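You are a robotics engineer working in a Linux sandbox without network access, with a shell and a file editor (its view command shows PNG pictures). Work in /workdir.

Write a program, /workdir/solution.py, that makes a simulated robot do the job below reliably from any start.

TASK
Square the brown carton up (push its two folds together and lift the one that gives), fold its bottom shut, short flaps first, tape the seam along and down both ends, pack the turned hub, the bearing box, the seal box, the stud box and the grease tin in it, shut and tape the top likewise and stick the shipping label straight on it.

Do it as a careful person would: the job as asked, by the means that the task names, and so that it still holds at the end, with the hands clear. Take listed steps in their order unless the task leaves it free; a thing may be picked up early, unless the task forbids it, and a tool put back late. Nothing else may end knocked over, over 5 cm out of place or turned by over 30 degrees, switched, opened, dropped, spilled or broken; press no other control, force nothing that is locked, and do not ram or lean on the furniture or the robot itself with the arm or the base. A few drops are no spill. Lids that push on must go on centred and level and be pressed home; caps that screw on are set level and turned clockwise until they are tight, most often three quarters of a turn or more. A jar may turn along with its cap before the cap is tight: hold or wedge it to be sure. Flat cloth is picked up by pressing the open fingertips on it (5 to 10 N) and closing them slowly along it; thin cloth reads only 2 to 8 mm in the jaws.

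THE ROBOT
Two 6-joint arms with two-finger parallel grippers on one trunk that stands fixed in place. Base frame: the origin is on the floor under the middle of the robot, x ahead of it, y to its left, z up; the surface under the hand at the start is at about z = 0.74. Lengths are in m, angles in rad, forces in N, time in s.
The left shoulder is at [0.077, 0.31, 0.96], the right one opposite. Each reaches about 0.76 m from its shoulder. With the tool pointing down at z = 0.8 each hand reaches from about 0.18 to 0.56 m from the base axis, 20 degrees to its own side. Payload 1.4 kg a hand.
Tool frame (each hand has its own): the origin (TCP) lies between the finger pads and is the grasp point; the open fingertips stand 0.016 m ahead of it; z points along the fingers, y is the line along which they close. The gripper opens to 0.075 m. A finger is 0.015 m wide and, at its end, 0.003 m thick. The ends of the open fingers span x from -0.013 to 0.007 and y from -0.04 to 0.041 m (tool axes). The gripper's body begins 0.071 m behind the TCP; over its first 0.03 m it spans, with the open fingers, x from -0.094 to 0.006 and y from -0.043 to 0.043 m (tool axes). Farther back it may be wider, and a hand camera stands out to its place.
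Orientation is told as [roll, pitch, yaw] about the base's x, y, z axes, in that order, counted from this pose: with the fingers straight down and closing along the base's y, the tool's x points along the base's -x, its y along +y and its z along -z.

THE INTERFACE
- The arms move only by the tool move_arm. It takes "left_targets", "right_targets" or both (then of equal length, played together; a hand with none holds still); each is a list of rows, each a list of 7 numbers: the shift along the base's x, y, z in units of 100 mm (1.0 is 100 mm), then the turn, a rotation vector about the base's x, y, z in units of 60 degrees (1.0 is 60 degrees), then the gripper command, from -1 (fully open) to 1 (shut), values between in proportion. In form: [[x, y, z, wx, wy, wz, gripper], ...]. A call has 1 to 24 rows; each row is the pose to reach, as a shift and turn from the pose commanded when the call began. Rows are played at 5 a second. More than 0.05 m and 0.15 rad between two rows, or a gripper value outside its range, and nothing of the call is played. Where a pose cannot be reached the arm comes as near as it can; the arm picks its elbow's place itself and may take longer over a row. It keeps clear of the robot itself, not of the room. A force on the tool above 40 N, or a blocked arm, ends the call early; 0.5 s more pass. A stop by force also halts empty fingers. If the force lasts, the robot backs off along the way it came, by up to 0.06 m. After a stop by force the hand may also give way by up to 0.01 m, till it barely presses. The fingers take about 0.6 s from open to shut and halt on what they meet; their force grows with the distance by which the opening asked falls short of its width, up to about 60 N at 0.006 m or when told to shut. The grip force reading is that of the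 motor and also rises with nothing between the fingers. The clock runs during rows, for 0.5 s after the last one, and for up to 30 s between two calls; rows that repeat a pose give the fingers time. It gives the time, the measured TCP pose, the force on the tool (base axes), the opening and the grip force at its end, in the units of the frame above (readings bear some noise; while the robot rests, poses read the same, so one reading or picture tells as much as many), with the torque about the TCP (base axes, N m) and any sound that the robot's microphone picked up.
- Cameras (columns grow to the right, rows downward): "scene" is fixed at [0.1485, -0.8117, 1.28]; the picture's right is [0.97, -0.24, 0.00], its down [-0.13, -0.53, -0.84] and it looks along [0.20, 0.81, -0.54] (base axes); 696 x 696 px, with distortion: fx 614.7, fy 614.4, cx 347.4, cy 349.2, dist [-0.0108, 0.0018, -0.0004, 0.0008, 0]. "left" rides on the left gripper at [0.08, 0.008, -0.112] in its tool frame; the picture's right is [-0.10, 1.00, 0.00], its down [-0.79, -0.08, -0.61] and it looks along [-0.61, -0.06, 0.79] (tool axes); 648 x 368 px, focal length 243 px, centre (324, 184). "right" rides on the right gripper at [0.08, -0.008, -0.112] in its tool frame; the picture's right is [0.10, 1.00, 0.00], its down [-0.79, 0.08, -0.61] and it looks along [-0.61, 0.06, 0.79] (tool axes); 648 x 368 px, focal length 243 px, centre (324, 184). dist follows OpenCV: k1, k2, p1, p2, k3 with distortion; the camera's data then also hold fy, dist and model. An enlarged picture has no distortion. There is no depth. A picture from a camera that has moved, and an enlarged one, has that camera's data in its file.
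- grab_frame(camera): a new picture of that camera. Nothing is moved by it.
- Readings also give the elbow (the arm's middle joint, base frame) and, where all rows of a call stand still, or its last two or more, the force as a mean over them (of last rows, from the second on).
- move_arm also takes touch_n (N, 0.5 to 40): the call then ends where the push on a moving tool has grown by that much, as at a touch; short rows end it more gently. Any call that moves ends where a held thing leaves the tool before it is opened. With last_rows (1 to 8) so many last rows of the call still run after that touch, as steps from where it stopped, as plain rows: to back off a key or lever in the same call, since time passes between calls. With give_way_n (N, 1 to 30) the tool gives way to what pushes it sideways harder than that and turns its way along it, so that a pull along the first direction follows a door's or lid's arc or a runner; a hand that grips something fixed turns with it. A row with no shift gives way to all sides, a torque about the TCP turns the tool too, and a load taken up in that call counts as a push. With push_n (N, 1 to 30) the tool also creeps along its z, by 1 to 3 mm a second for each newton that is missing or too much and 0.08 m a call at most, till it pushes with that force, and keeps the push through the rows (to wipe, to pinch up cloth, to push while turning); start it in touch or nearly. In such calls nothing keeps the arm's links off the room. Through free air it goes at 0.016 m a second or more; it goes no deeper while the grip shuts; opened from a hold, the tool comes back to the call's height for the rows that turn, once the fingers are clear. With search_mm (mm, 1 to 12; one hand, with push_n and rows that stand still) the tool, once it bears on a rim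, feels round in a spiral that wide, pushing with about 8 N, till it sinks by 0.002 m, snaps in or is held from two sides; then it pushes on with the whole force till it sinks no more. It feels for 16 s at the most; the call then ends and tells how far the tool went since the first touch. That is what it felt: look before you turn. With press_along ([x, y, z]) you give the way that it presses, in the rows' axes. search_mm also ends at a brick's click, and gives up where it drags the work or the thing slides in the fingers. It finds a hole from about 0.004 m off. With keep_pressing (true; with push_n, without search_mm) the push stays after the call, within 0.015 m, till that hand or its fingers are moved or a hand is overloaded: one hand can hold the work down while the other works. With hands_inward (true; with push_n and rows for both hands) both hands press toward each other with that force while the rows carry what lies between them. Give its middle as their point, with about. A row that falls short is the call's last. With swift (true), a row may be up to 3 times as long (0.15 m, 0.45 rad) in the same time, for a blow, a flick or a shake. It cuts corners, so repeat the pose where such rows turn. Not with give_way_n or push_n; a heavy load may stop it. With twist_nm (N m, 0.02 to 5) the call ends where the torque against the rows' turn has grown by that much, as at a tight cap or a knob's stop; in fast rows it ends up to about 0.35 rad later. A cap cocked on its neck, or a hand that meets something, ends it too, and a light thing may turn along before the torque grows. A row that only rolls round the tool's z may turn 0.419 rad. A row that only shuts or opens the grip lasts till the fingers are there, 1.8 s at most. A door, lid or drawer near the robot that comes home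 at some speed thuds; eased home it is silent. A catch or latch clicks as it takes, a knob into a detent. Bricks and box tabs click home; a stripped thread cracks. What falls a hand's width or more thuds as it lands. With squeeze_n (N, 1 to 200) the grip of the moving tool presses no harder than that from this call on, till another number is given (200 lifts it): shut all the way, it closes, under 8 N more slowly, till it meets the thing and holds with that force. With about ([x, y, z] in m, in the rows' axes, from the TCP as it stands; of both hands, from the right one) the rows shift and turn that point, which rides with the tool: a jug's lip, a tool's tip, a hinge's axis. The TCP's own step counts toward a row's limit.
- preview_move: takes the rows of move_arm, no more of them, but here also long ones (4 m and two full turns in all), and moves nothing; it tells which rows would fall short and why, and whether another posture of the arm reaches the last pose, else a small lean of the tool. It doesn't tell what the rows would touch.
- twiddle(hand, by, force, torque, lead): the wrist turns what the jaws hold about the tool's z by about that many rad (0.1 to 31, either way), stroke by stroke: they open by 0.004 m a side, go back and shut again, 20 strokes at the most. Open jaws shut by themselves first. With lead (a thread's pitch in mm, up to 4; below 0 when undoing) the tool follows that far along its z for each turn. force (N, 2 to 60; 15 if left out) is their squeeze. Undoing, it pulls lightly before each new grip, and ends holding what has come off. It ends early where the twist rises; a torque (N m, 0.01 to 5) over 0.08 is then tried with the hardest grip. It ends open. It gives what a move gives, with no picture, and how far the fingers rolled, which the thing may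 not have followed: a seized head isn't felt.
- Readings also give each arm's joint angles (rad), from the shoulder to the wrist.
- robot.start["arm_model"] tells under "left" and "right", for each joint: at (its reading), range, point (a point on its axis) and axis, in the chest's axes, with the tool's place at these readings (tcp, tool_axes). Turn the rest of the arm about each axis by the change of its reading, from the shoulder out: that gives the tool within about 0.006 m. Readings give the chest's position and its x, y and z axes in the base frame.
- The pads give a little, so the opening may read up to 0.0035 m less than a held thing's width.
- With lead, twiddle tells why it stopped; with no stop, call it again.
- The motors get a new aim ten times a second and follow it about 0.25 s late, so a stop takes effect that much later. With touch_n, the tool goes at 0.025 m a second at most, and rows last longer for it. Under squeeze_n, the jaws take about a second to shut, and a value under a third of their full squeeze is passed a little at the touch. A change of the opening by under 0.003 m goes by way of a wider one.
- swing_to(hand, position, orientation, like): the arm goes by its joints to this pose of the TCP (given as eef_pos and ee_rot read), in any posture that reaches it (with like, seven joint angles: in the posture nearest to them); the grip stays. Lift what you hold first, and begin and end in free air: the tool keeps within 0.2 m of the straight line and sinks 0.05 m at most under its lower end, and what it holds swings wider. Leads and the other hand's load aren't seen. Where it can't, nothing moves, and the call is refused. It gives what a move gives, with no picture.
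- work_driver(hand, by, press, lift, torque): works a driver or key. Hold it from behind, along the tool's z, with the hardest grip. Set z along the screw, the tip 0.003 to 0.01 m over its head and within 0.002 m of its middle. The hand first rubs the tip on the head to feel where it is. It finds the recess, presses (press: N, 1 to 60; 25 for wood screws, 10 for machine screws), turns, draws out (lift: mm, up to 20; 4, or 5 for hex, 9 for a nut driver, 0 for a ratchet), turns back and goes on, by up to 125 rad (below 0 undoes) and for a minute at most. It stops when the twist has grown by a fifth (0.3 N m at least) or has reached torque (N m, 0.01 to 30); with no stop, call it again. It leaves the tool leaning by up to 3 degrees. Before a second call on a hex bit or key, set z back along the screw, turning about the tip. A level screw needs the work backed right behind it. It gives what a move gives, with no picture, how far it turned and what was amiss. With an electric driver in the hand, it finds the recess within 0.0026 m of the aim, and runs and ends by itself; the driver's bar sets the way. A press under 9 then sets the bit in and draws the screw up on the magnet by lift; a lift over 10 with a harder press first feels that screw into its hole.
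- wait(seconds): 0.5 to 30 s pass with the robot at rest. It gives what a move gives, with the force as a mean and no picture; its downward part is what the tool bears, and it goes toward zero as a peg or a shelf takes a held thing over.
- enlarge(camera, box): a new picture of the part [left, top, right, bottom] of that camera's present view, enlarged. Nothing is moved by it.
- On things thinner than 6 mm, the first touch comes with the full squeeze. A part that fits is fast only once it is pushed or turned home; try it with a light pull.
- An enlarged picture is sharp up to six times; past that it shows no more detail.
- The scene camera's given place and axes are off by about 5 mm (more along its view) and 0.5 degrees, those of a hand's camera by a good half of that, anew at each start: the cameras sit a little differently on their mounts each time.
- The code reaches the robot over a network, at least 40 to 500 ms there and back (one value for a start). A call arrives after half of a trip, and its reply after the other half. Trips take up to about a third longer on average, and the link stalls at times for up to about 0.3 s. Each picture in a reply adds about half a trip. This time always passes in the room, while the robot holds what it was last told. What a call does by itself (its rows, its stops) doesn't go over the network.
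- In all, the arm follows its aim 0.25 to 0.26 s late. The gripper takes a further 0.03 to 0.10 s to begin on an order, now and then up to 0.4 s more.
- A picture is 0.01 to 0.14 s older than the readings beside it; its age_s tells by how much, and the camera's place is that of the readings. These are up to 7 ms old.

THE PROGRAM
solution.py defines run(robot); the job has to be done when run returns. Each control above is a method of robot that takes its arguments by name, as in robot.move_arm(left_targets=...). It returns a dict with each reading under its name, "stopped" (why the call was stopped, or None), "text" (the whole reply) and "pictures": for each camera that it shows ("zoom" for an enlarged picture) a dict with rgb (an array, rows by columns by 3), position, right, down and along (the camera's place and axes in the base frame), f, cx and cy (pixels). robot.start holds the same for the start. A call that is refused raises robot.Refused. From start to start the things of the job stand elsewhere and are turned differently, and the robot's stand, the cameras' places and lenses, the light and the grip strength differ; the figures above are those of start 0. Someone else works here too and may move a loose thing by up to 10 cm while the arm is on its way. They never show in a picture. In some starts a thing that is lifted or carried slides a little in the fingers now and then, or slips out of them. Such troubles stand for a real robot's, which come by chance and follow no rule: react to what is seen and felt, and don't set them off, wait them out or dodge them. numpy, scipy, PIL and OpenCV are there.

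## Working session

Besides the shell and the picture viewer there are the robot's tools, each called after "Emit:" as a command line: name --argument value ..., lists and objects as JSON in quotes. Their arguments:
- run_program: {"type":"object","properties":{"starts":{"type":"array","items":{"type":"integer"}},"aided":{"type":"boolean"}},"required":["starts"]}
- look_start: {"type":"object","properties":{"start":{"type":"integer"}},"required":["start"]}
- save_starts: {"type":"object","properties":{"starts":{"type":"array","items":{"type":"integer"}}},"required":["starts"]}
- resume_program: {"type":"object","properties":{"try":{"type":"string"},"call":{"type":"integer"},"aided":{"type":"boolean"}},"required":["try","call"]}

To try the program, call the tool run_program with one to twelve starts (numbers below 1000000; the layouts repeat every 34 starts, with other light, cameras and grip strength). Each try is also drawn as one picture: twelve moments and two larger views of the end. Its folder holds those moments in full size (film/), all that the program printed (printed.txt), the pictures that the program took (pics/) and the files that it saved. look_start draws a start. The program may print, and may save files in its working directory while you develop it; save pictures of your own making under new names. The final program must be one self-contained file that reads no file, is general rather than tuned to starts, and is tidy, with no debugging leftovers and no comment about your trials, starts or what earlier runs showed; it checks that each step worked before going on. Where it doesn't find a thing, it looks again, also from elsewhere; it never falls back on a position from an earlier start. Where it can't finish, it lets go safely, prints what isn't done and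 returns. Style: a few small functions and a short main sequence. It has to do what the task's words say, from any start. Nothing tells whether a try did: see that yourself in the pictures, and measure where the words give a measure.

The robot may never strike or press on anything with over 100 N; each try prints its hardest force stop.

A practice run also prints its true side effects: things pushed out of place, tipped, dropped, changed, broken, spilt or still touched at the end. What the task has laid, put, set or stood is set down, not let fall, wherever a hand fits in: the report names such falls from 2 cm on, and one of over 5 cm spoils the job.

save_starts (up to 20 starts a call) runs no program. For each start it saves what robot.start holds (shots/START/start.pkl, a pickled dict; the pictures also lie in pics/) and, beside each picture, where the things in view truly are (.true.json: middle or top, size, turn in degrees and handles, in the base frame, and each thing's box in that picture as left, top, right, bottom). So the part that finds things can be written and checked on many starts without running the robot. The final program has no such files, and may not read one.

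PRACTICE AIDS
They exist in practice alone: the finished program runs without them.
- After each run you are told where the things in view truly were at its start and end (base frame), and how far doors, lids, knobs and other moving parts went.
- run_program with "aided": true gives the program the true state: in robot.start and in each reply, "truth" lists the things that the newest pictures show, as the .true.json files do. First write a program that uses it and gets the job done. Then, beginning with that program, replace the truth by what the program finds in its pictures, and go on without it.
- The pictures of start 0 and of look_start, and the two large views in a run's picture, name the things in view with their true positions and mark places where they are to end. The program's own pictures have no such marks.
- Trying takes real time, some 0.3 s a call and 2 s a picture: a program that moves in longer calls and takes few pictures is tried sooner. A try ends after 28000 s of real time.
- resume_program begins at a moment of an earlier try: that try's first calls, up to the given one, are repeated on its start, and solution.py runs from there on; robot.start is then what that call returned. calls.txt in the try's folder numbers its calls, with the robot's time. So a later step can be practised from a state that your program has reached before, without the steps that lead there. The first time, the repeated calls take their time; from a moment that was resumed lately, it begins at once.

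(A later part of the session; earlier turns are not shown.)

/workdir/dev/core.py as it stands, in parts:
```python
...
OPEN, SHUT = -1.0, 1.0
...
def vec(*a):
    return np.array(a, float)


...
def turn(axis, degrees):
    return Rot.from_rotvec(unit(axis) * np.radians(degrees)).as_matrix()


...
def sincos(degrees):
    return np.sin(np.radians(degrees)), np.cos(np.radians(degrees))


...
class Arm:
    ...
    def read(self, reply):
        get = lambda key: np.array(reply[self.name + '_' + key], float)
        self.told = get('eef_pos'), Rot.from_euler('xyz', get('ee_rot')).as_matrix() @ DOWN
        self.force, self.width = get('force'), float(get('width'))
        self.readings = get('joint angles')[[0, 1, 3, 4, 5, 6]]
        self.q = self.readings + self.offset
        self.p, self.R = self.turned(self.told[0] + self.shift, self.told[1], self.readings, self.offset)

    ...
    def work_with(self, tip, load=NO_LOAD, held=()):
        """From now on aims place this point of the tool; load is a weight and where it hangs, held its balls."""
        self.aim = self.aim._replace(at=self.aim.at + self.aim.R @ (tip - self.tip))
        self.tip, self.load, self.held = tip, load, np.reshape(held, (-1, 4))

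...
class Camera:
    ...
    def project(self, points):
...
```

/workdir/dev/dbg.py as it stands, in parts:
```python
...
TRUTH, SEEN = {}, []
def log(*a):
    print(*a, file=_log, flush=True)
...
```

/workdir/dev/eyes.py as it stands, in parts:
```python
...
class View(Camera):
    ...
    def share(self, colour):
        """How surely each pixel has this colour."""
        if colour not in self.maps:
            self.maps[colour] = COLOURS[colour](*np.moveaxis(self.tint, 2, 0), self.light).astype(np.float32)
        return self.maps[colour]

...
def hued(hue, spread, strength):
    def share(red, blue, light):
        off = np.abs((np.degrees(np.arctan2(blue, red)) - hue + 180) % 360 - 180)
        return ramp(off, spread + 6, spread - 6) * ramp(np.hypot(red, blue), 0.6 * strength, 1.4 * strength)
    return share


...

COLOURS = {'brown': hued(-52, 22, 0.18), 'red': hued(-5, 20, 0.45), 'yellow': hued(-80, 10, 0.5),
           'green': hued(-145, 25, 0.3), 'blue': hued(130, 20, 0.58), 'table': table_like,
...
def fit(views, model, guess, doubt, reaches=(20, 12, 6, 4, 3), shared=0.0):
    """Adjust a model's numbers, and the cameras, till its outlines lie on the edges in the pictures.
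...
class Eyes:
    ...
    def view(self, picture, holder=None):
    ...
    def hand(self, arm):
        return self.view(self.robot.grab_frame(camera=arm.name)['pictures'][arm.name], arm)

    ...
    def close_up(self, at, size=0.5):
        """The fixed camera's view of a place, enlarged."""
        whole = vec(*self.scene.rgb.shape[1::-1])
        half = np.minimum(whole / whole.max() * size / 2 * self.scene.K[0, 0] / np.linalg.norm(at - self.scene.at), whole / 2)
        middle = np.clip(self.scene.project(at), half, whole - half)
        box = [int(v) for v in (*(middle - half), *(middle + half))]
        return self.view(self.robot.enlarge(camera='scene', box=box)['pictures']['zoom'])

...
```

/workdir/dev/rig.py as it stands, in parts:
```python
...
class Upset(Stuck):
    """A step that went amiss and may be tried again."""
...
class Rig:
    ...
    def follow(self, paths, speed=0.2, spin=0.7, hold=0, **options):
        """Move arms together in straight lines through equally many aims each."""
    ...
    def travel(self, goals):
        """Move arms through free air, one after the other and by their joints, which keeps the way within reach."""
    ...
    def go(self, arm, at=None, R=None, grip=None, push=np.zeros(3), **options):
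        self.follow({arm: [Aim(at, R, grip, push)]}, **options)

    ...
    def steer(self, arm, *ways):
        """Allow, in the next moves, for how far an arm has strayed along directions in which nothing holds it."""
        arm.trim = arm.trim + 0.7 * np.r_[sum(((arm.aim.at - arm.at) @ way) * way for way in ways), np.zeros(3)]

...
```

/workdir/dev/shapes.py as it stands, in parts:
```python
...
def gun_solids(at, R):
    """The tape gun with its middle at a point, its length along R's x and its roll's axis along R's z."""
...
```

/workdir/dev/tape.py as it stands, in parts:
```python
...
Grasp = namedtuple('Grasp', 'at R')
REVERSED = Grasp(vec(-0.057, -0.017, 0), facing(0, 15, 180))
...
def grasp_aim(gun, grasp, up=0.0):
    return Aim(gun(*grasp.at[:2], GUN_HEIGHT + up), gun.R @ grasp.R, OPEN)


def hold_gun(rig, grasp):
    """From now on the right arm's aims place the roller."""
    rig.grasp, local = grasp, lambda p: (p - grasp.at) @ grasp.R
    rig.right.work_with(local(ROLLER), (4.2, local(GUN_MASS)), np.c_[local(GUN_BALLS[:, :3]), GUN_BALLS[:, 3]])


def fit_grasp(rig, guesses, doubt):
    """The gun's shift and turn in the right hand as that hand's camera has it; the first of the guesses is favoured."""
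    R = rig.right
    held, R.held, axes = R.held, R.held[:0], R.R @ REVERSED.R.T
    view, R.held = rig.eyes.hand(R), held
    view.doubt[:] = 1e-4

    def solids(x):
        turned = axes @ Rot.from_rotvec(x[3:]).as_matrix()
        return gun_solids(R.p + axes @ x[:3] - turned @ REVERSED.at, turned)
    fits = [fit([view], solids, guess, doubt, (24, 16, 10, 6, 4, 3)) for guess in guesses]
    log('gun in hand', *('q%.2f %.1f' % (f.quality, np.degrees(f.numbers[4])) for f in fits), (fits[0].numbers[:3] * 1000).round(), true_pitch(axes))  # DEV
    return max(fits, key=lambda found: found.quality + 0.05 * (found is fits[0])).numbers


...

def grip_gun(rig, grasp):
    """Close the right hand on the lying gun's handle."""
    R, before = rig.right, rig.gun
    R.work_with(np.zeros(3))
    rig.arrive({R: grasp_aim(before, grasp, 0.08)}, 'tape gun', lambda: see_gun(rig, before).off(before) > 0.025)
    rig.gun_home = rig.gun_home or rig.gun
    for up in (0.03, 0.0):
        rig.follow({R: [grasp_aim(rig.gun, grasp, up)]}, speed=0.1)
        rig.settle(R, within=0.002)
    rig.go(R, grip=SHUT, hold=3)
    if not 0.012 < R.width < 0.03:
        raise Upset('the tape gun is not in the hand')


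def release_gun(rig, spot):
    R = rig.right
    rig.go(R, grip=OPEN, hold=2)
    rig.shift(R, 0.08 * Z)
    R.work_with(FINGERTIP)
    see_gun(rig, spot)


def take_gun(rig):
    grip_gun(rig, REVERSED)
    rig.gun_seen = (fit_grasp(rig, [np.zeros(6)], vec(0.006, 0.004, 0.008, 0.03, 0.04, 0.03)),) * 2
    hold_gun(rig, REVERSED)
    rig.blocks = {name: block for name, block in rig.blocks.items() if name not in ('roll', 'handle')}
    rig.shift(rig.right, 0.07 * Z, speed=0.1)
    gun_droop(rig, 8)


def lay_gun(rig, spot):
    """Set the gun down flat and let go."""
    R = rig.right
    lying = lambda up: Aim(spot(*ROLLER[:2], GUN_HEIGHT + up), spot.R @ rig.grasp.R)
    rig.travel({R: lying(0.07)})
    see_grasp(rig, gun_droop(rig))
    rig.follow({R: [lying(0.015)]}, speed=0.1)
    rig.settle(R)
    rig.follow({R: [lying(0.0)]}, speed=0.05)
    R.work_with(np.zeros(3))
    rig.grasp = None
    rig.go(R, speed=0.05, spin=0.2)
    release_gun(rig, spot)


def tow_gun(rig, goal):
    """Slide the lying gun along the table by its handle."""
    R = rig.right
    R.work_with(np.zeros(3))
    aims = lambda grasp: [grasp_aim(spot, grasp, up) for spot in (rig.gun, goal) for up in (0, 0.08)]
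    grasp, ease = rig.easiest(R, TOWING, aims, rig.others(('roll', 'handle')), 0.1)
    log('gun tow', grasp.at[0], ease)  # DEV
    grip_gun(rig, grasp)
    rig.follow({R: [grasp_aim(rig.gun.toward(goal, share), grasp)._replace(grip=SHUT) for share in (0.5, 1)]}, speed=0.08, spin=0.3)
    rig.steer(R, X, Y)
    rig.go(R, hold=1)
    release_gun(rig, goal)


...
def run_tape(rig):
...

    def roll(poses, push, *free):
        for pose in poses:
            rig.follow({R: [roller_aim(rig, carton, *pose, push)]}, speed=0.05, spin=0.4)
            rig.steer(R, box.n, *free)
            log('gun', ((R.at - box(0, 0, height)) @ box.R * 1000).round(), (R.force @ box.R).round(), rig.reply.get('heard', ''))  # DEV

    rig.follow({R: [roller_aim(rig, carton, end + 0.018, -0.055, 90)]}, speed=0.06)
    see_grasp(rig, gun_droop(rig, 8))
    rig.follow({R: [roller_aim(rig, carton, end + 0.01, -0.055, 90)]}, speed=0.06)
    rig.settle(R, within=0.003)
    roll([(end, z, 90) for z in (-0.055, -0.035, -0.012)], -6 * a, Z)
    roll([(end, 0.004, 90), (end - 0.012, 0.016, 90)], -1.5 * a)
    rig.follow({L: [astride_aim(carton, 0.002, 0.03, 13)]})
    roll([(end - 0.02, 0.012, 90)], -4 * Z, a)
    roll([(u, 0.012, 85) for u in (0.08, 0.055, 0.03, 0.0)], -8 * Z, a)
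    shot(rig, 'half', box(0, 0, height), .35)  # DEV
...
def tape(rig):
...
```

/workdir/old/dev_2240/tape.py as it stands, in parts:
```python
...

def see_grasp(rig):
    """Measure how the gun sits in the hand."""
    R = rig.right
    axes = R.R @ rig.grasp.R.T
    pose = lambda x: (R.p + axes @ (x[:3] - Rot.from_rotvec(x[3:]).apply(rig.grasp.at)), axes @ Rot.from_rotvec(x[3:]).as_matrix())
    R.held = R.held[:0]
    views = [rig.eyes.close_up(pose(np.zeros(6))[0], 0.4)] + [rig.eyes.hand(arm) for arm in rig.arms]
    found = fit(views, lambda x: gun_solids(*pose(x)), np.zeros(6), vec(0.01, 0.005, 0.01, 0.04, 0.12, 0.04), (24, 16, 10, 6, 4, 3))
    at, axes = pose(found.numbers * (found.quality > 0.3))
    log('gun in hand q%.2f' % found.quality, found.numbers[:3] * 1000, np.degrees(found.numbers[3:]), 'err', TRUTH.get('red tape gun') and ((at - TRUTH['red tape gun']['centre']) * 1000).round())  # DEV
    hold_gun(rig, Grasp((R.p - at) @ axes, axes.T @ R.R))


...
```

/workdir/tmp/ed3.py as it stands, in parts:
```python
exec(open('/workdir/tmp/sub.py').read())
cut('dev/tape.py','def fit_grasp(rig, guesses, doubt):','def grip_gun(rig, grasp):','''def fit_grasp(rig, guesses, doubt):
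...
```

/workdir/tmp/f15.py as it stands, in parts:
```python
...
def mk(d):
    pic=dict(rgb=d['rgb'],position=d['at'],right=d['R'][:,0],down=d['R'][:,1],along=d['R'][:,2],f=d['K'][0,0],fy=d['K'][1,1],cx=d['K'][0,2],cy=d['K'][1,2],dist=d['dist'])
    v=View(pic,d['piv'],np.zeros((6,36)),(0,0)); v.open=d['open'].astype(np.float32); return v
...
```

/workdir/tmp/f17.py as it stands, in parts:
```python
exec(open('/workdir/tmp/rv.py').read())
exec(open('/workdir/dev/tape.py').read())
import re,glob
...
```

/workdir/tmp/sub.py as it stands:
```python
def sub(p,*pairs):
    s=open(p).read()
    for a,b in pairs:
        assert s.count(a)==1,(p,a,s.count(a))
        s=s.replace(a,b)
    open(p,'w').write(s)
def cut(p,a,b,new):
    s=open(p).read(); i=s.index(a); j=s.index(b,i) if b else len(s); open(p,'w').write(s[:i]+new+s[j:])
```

View /workdir/tmp/m.png

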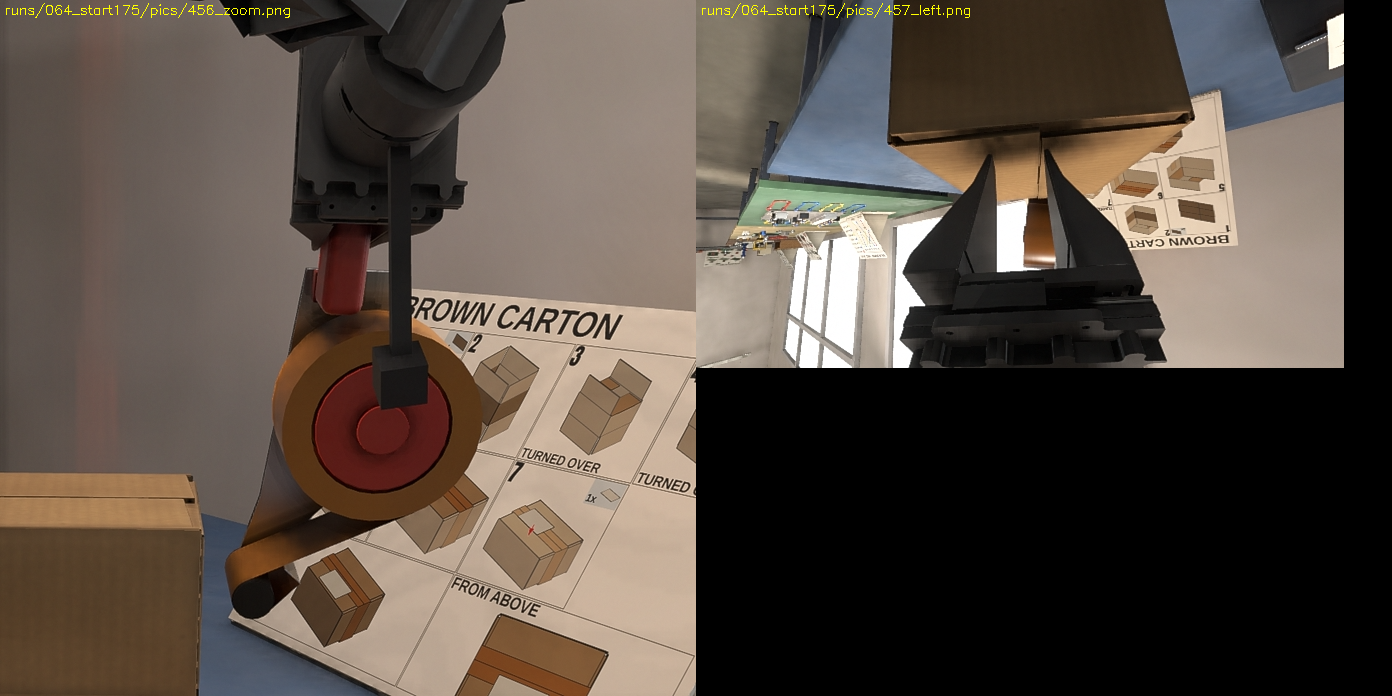

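```bash
cd /workdir; export OMP_NUM_THREADS=1; cat > tmp/ed4.py <<'E'
exec(open('/workdir/tmp/sub.py').read())
cut('dev/tape.py','def fit_grasp(rig, guesses, doubt):','def grip_gun(rig, grasp):','''def drooping(degrees):
    """The grasp after the gun has slid down in the fingers and turned by so much."""
    faced = turn(Y, -degrees)
    return Grasp(REVERSED.at + faced @ Z * np.interp(degrees, (8, 17), (-0.003, 0.018)), faced @ REVERSED.R)


def gun_droop(rig):
    """Roughly by how many degrees the gun's head hangs down from the hand, as that hand's camera has it."""
    R = rig.right
    held, R.held = R.held, R.held[:0]
    view, R.held = rig.eyes.hand(R), held
    likeness = view.open * (np.maximum(view.share('orange'), view.share('red')) - 0.5)

    def overlap(degrees):
        axes = R.R @ drooping(degrees).R.T
        roll = view.project(gun_solids(R.p - axes @ drooping(degrees).at, axes)[0][0])
        return (likeness * cv2.fillConvexPoly(np.zeros_like(likeness), cv2.convexHull(roll.astype(np.int32)), 1)).sum()
    log('gun in hand', max(range(0, 80, 3), key=overlap), true_pitch(R.R @ REVERSED.R.T))  # DEV
    return max(range(0, 80, 3), key=overlap)


def check_droop(degrees):
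    if degrees > 10:
        raise Upset('the tape gun has slid in the hand')


def see_grasp(rig):
    """Measure how the gun sits in the hand, from the side and from ahead."""
    R = rig.right
    check_droop(gun_droop(rig))
    R.held, axes = R.held[:0], R.R @ REVERSED.R.T

    def pose(x):
        turned = axes @ Rot.from_rotvec(x[3:]).as_matrix()
        return R.p + axes @ x[:3] - turned @ REVERSED.at, turned
    usual, views = vec(0.005, 0, 0.007, 0, 0, 0), [rig.eyes.close_up(pose(np.zeros(6))[0], 0.4), rig.eyes.hand(rig.left)]
    found = fit(views, lambda x: gun_solids(*pose(x)), usual, vec(0.01, 0.005, 0.01, 0.01, 0.1, 0.01), (24, 16, 10, 6, 4, 3))
    at, turned = pose(found.numbers if found.quality > 0.25 else usual)
    log('gun at q%.2f' % found.quality, found.numbers[:3] * 1000, np.degrees(found.numbers[3:]), 'err', TRUTH.get('red tape gun') and ((at - TRUTH['red tape gun']['centre']) @ axes * 1000).round())  # DEV
    hold_gun(rig, Grasp((R.p - at) @ turned, turned.T @ R.R))


''')
cut('dev/tape.py','def lay_gun(rig, spot):','def tow_gun(rig, goal):','''def lay_gun(rig, spot):
    """Set the gun down flat and let go; if it droops, the table turns it level."""
    R, droop = rig.right, gun_droop(rig)
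    lying = lambda up: grasp_aim(spot, REVERSED, up)._replace(grip=SHUT)
    hold_gun(rig, drooping(droop))
    R.work_with(np.zeros(3), R.load, R.held)
    rig.travel({R: lying(0.05 + 0.2 * sincos(droop)[0])})
    rig.follow({R: [lying(0.025)]}, speed=0.08)
    rig.steer(R, X, Y)
    rig.follow({R: [lying(0.0)]}, speed=0.05)
    R.work_with(np.zeros(3))
    rig.grasp = None
    rig.go(R, speed=0.05, spin=0.2)
    release_gun(rig, spot)


''')
sub('dev/tape.py',('''    rig.gun_seen = (fit_grasp(rig, [np.zeros(6)], vec(0.006, 0.004, 0.008, 0.03, 0.04, 0.03)),) * 2
''',''),('    gun_droop(rig, 8)\n','    check_droop(gun_droop(rig))\n'),('see_grasp(rig, gun_droop(rig, 8))','see_grasp(rig)'))
sub('dev/eyes.py',("'yellow': hued(-80, 10, 0.5),","'yellow': hued(-80, 10, 0.5), 'orange': hued(-62, 20, 0.35),"))
E
python3 tmp/ed4.py; cat > tmp/f18.py <<'E'
exec(open('/workdir/tmp/f15.py').read().split('PARTS=')[0])
true_pitch=lambda a:0
from types import SimpleNamespace as NS
out={}
for d in D:
    rig=NS(right=NS(held=np.zeros((0,4)),R=REVERSED.R,p=np.zeros(3)),eyes=NS(hand=lambda a:mk(d)))
    out.setdefault(d['run'][-3:],[]).append('%.0f:%d'%(d['p'],gun_droop(rig)))
for k,v in out.items(): print(k,' '.join(x for x in v if x.split(':')[1] not in('0','3') or abs(float(x.split(':')[0]))>3))
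E
python3 tmp/f18.py | grep ':'; grep -n "" runs/065_start204/trace.txt | sed -n '/===== long2/,$p' | grep -v "^[0-9]*:note [0-9]" | cut -c1-190 | awk '/robot.s body/{n++} n<4' | tail -32
```

```text
t68 0:6 0:6
t75 1:6 1:6 1:6 0:6 1:6 0:6
t93 0:6 1:6
102 3:9 4:6 3:9 0:6 17:15 20:27
104 0:6
139 0:6 0:6
144 1:6
171 1:6 1:6 0:6
175 6:3 4:6 5:3 9:9 6:3 9:6
183 0:18
185 17:15 17:15 17:15 0:18 0:9 1:9
189 1:6 1:9
193 1:18 1:6
212 17:15 58:63 16:42 8:42 5:42 5:42 5:39 5:39
987:gun [-67. -28.  15.] [-0. -0. -4.] 
988:R t1211 at 350,-170,847 e 26,-59,39 d -19,-8,-7 F 0,0,2 w21.8 c14/7 
989:gun [-56. -18.  11.] [0. 0. 2.] 
990:R t1212 at 350,-170,846 e 26,-59,49 d -19,-8,-8 F -1,-2,5 w21.8 c37/7  right hand out of reach, approached as far as the arm can:row 1 (row 1: the arm would meet the robot's body; short 
991:R t1212 at 349,-170,848 e 0,0,0 d 0,0,0 F 1,0,-1 w21.8 c14/4 
992:note tape the seam right hand out of reach, approached as far as the arm can
993:L t1216 at 406,-131,925 e 3,-1,-3 d 0,0,0 F -2,1,0 w0.2 c11/5 
994:R t1218 at 348,-175,920 e -1,-5,3 d -2,0,0 F 1,0,-5 w21.8 c21/3 
995:carton q 0.89
996:## 898 0.399,-0.231,-39 w91 [40 90 52 90] err 3,-4,0 bbf=90 btf=42 ftf=53 lbf=90 ltf=88 lw=89 rtf=88
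997:L t1224 at 364,359,1020 e 4,-1,1 d 0,0,0 F 0,1,0 w74.5 c4/7 
998:R t1230 at 404,-494,964 e -2,-3,0 d -1,0,0 F -2,2,-7 w21.8 c33/7 
999:R t1235 at 486,-655,873 e 4,22,13 d -3,0,5 F 2,-6,-3 w21.8 c26/6 
1000:R t1236 at 469,-718,842 e 1,1,4 d 0,0,0 F 0,0,-3 w21.8 c30/6 
1001:gun in hand q0.41 -6.5 q0.39 -6.8 q0.41 -6.5 q0.33 2.4 [ 5. -0.  8.] T0.9
1002:gun at q0.61 -3.8 [3.052 4.993 1.759] err [-2. -4. -1.]
1003:R t1239 at 467,-718,782 e -1,1,-1 d 0,0,0 F 0,-5,-5 w21.8 c35/6 
1004:R t1240 at 469,-716,783 e 0,3,0 d 0,0,0 F 0,1,-4 w21.8 c37/6 
1005:R t1240 at 469,-719,781 e 1,0,-2 d 0,0,0 F -1,5,-5 w21.8 c38/7 
1006:R t1241 at 468,-721,783 e 0,-1,0 d 0,0,0 F 0,0,-4 w21.8 c36/7 
1007:R t1242 at 469,-726,780 e 0,-7,12 d -1,0,0 F 2,-4,-3 w21.8 c26/6 
1008:R t1243 at 272,-756,776 e 1,-6,7 d -2,-1,0 F 0,-4,0 w21.8 c21/2 
1009:R t1245 at 272,-753,775 e 0,-3,5 d -1,0,0 F 0,2,1 w74.7 c24/3 
1010:R t1246 at 273,-752,849 e 2,-2,0 d 0,0,0 F -1,3,0 w74.7 c26/4 
1011:find [ 0.322 -0.723 22.806] score 0.69 q 0.63
1012:# red tape 0.322,-0.723,23 err 0,2,1
1013:carry [(0, 65, -60), (75.66933981270455, 70, -45)] -0.02
1014:R t1252 at 444,-500,840 e -1,-1,0 d 0,0,0 F 1,-1,1 w0.0 c14/3 
1015:R t1256 at 508,-321,790 e 0,-3,3 d 0,0,0 F -3,3,0 w0.0 c9/3 
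1016:L t1261 at 337,-79,830 e 1,0,0 d 0,0,0 F 0,0,1 w59.6 c11/6 
1017:L t1262 at 320,-108,812 e 31,36,24 d 2,0,0 F 1,1,2 w59.6 c52/8  left hand out of reach, approached as far as the arm can:row 2 (row 2: the arm would meet the robot's body; short by 0.02
1018:L t1262 at 320,-108,812 e 0,0,0 d 0,0,0 F 1,1,2 w59.6 c11/6  left hand out of reach, approached as far as the arm can:row 2 (row 2: the arm would meet the robot's body; short by 0.022 m
```

```bash
cd /workdir; export OMP_NUM_THREADS=1; cat > tmp/f19.py <<'E'
exec(open('/workdir/tmp/f18.py').read().split('out={}')[0])
im=[]
for d in D:
    v=mk(d); rig=NS(right=NS(held=np.zeros((0,4)),R=REVERSED.R,p=np.zeros(3)),eyes=NS(hand=lambda a:v)); g=gun_droop(rig)
    if g>8 and d['p']<2:
        a=d['rgb'][:,:,::-1].copy(); cv2.putText(a,'%s %.0f %d'%(d['run'],d['p'],g),(5,360),0,.8,(0,255,255),2)
        im.append(np.vstack([a,(np.dstack([v.share('orange'),v.share('orange'),v.share('red')])[:150]*255).astype(np.uint8)]))
cv2.imwrite('tmp/m.png',cv2.resize(np.vstack([np.hstack(im[:3]),np.hstack(im[3:6])]),None,fx=.6,fy=.6))
E
python3 tmp/f19.py; grep -n "" runs/065_start204/trace.txt | sed -n '/===== long2/,$p' | grep -E "##|=====|gun \[|note|plan" | grep -v "^[0-9]*:note [0-9]" | cut -c1-150 | head -40; grep ^plan runs/065_start204/trace.txt; grep "^table" runs/065_start204/trace.txt; sed -n 1019,1023p runs/065_start204/trace.txt | cut -c1-250
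```

```text
839:===== long2 t=1056.10 cpu 69 00:33:26
844:## 789 0.414,-0.175,-85 w92 [ 1 87 -3 85] err 3,-5,-1 bbf=90 fbf=90 lbf=90 ltf=85 lw=87 rbf=90 rtf=86
857:## 799 0.401,-0.207,-53 w92 [-1 86 -3 85] err 4,-4,0 bbf=90 fbf=90 lbf=90 ltf=85 lw=88 rbf=90 rtf=86
863:## 805 0.400,-0.207,-53 w92 [-1 86 -3 85] err 4,-4,0 bbf=90 lbf=90 ltf=85 lw=88 rbf=90 rtf=86
908:## 827 0.400,-0.202,-50 w91 [45 86 52 85] err 2,-4,0 bbf=90 btf=47 ftf=53 lbf=90 ltf=88 lw=89 rbf=90 rtf=88
909:===== tape2 t=1118.90 cpu 72 00:34:26
926:## 847 0.400,-0.202,-50 w91 [46 89 52 90] err 2,-3,0 bbf=90 btf=47 ftf=53 lbf=90 ltf=88 lw=89 rtf=88
932:## 854 0.400,-0.202,-50 w91 [91 90 90 90] err 1,-4,-0 bbf=90 btf=90 ftf=90 lbf=90 ltf=90 lw=89 rbf=90 rtf=90
939:gun [114.  -2. -52.] [ 6. -0. -4.] 
941:gun [114.  -0. -37.] [ 6. -0. -5.] 
943:gun [114.  -0. -13.] [ 5.  0. -5.] 
945:gun [98. -3.  4.] [ 3.  1. -3.] 
947:gun [80. -1. 15.] [ 1.  1. -4.] 
950:gun [91. -8.  3.] [ 0.  0. -2.] 
952:gun [83. -5.  2.] [ 0. -0.  2.] 
954:gun [60. -3.  3.] [ 1. -0.  2.] 
956:gun [31. -0.  2.] [1. 1. 1.] 
958:gun [3. 1. 3.] [1. 0. 2.] 
962:gun [-26.  -3.   4.] [2. 2. 0.] 
964:gun [-48.  -1.   5.] [1. 0. 2.] 
966:gun [-77.   8.   6.] [ 0. -1.  2.] 
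968:gun [-112.   20.   -0.] [-2. -0. -1.] 
970:gun [-119.    5.  -24.] [ 0. -1. -3.] 
972:gun [-76.  -4.  18.] [-0. -0. -4.] 
974:gun [-113.   -7.   16.] [ 2. -0. -4.] 
980:gun [-124.   -0.   -1.] [-0. -1. -5.] 
982:gun [-126.    1.  -12.] [ 1. -0. -4.] 
984:gun [-95. -17.   2.] [ 0.  0. -3.] 
987:gun [-67. -28.  15.] [-0. -0. -4.] 
989:gun [-56. -18.  11.] [0. 0. 2.] 
992:note tape the seam right hand out of reach, approached as far as the arm can
996:## 898 0.399,-0.231,-39 w91 [40 90 52 90] err 3,-4,0 bbf=90 btf=42 ftf=53 lbf=90 ltf=88 lw=89 rtf=88
1023:note move the carton left hand out of reach, approached as far as the arm can
1028:## 931 0.398,-0.231,-39 w91 [41 90 53 90] err 3,-4,0 bbf=90 btf=42 fbf=90 ftf=53 lbf=90 ltf=88 lw=89 rtf=88
1037:note move the carton left hand out of reach, approached as far as the arm can
1042:## 944 0.398,-0.231,-39 w91 [41 90 53 90] err 3,-4,0 bbf=90 btf=42 fbf=90 ftf=53 lbf=90 ltf=88 lw=89 rtf=88
1051:note move the carton left hand out of reach, approached as far as the arm can
1056:## 957 0.398,-0.231,-39 w91 [41 90 53 90] err 3,-4,0 bbf=90 btf=42 fbf=90 ftf=53 lbf=90 ltf=88 lw=89 rtf=88
1065:note move the carton left hand out of reach, approached as far as the arm can
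1070:## 970 0.398,-0.231,-39 w91 [41 90 53 90] err 3,-4,0 bbf=90 btf=42 fbf=90 ftf=53 lbf=90 ltf=88 lw=89 rtf=88
plan 0.41,-0.17,-90 e0.02 | 0.41,-0.17,-85 e0.06 | 0.40,-0.20,-50 e0.02 |
table [ 0.218 -0.86 ] [0.562 0.45 ]
L t1263 at 320,-108,812 e 31,36,24 d 2,0,0 F 0,0,1 w59.6 c52/8  left hand out of reach, approached as far as the arm can:row 1 (row 1: the arm would meet the robot's body; short by 0.027 m and 0.017 ra
L t1263 at 320,-108,812 e 0,0,0 d 0,0,0 F 0,0,1 w59.6 c11/6  left hand out of reach, approached as far as the arm can:row 1 (row 1: the arm would meet the robot's body; short by 0.027 m and 0.017 ra
L t1264 at 320,-108,812 e 31,36,24 d 2,0,0 F 0,0,0 w59.6 c52/8  left hand out of reach, approached as far as the arm can:row 1 (row 1: the arm would meet the robot's body; short by 0.026 m and 0.017 ra
L t1264 at 320,-108,812 e 0,0,0 d 0,0,0 F 0,0,0 w59.6 c11/6  left hand out of reach, approached as far as the arm can:row 1 (row 1: the arm would meet the robot's body; short by 0.026 m and 0.017 ra
note move the carton left hand out of reach, approached as far as the arm can
```

View /workdir/tmp/m.png

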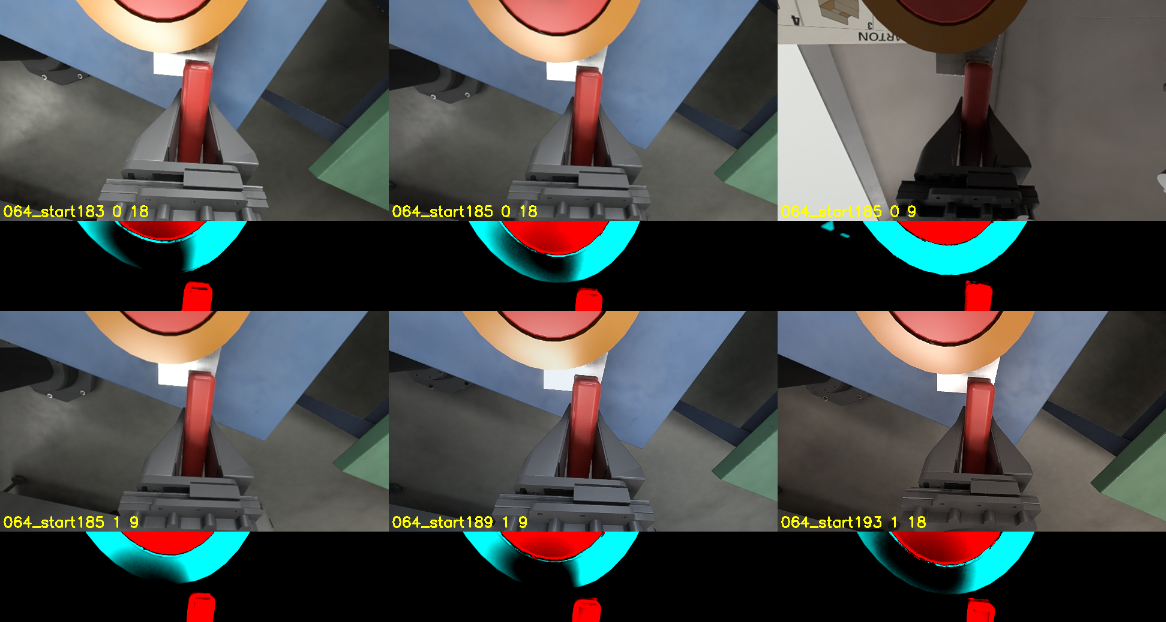

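```bash
cd /workdir; ls; wc -l dev/*.py; cat mk.sh fin.sh
```

```text
__pycache__
at.sh
ckpt
dev
fin.sh
last.sh
mk.sh
old
pics
runs
s.sh
shots
solution.py
start0
sum.sh
tmp
   358 dev/box.py
   285 dev/core.py
    91 dev/dbg.py
     5 dev/dev_run.py
    35 dev/e.py
    15 dev/e1.py
    13 dev/e2.py
    55 dev/e3.py
    19 dev/e_cal.py
    37 dev/e_long.py
    22 dev/e_prev.py
    24 dev/e_short.py
     6 dev/e_sq.py
    17 dev/e_survey.py
     8 dev/exp1.py
   229 dev/eyes.py
    11 dev/final_run.py
   256 dev/goods.py
    19 dev/ik.py
    96 dev/label.py
   152 dev/look.py
    46 dev/main.py
    90 dev/plan.py
   203 dev/rig.py
   151 dev/see.py
   102 dev/shapes.py
    74 dev/st.py
   247 dev/tape.py
    50 dev/truth.py
    18 dev/util.py
  2734 total
#!/bin/bash
# usage: mk.sh [main part]  (dev build; default dev_run.py)
cd /workdir/dev; cat core.py eyes.py rig.py shapes.py look.py see.py dbg.py box.py tape.py goods.py label.py plan.py main.py ${1:-dev_run.py} > ../solution.py; python3 -m py_compile ../solution.py && python3 -m pyflakes ../solution.py 2>/dev/null | grep undefined; date
#!/bin/bash
# final build
cd /workdir/dev; cat core.py eyes.py rig.py shapes.py look.py see.py box.py tape.py goods.py label.py plan.py main.py final_run.py | grep -v '# DEV$' > ../solution.py; python3 -m py_compile ../solution.py; python3 -m pyflakes ../solution.py; wc ../solution.py; date
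```

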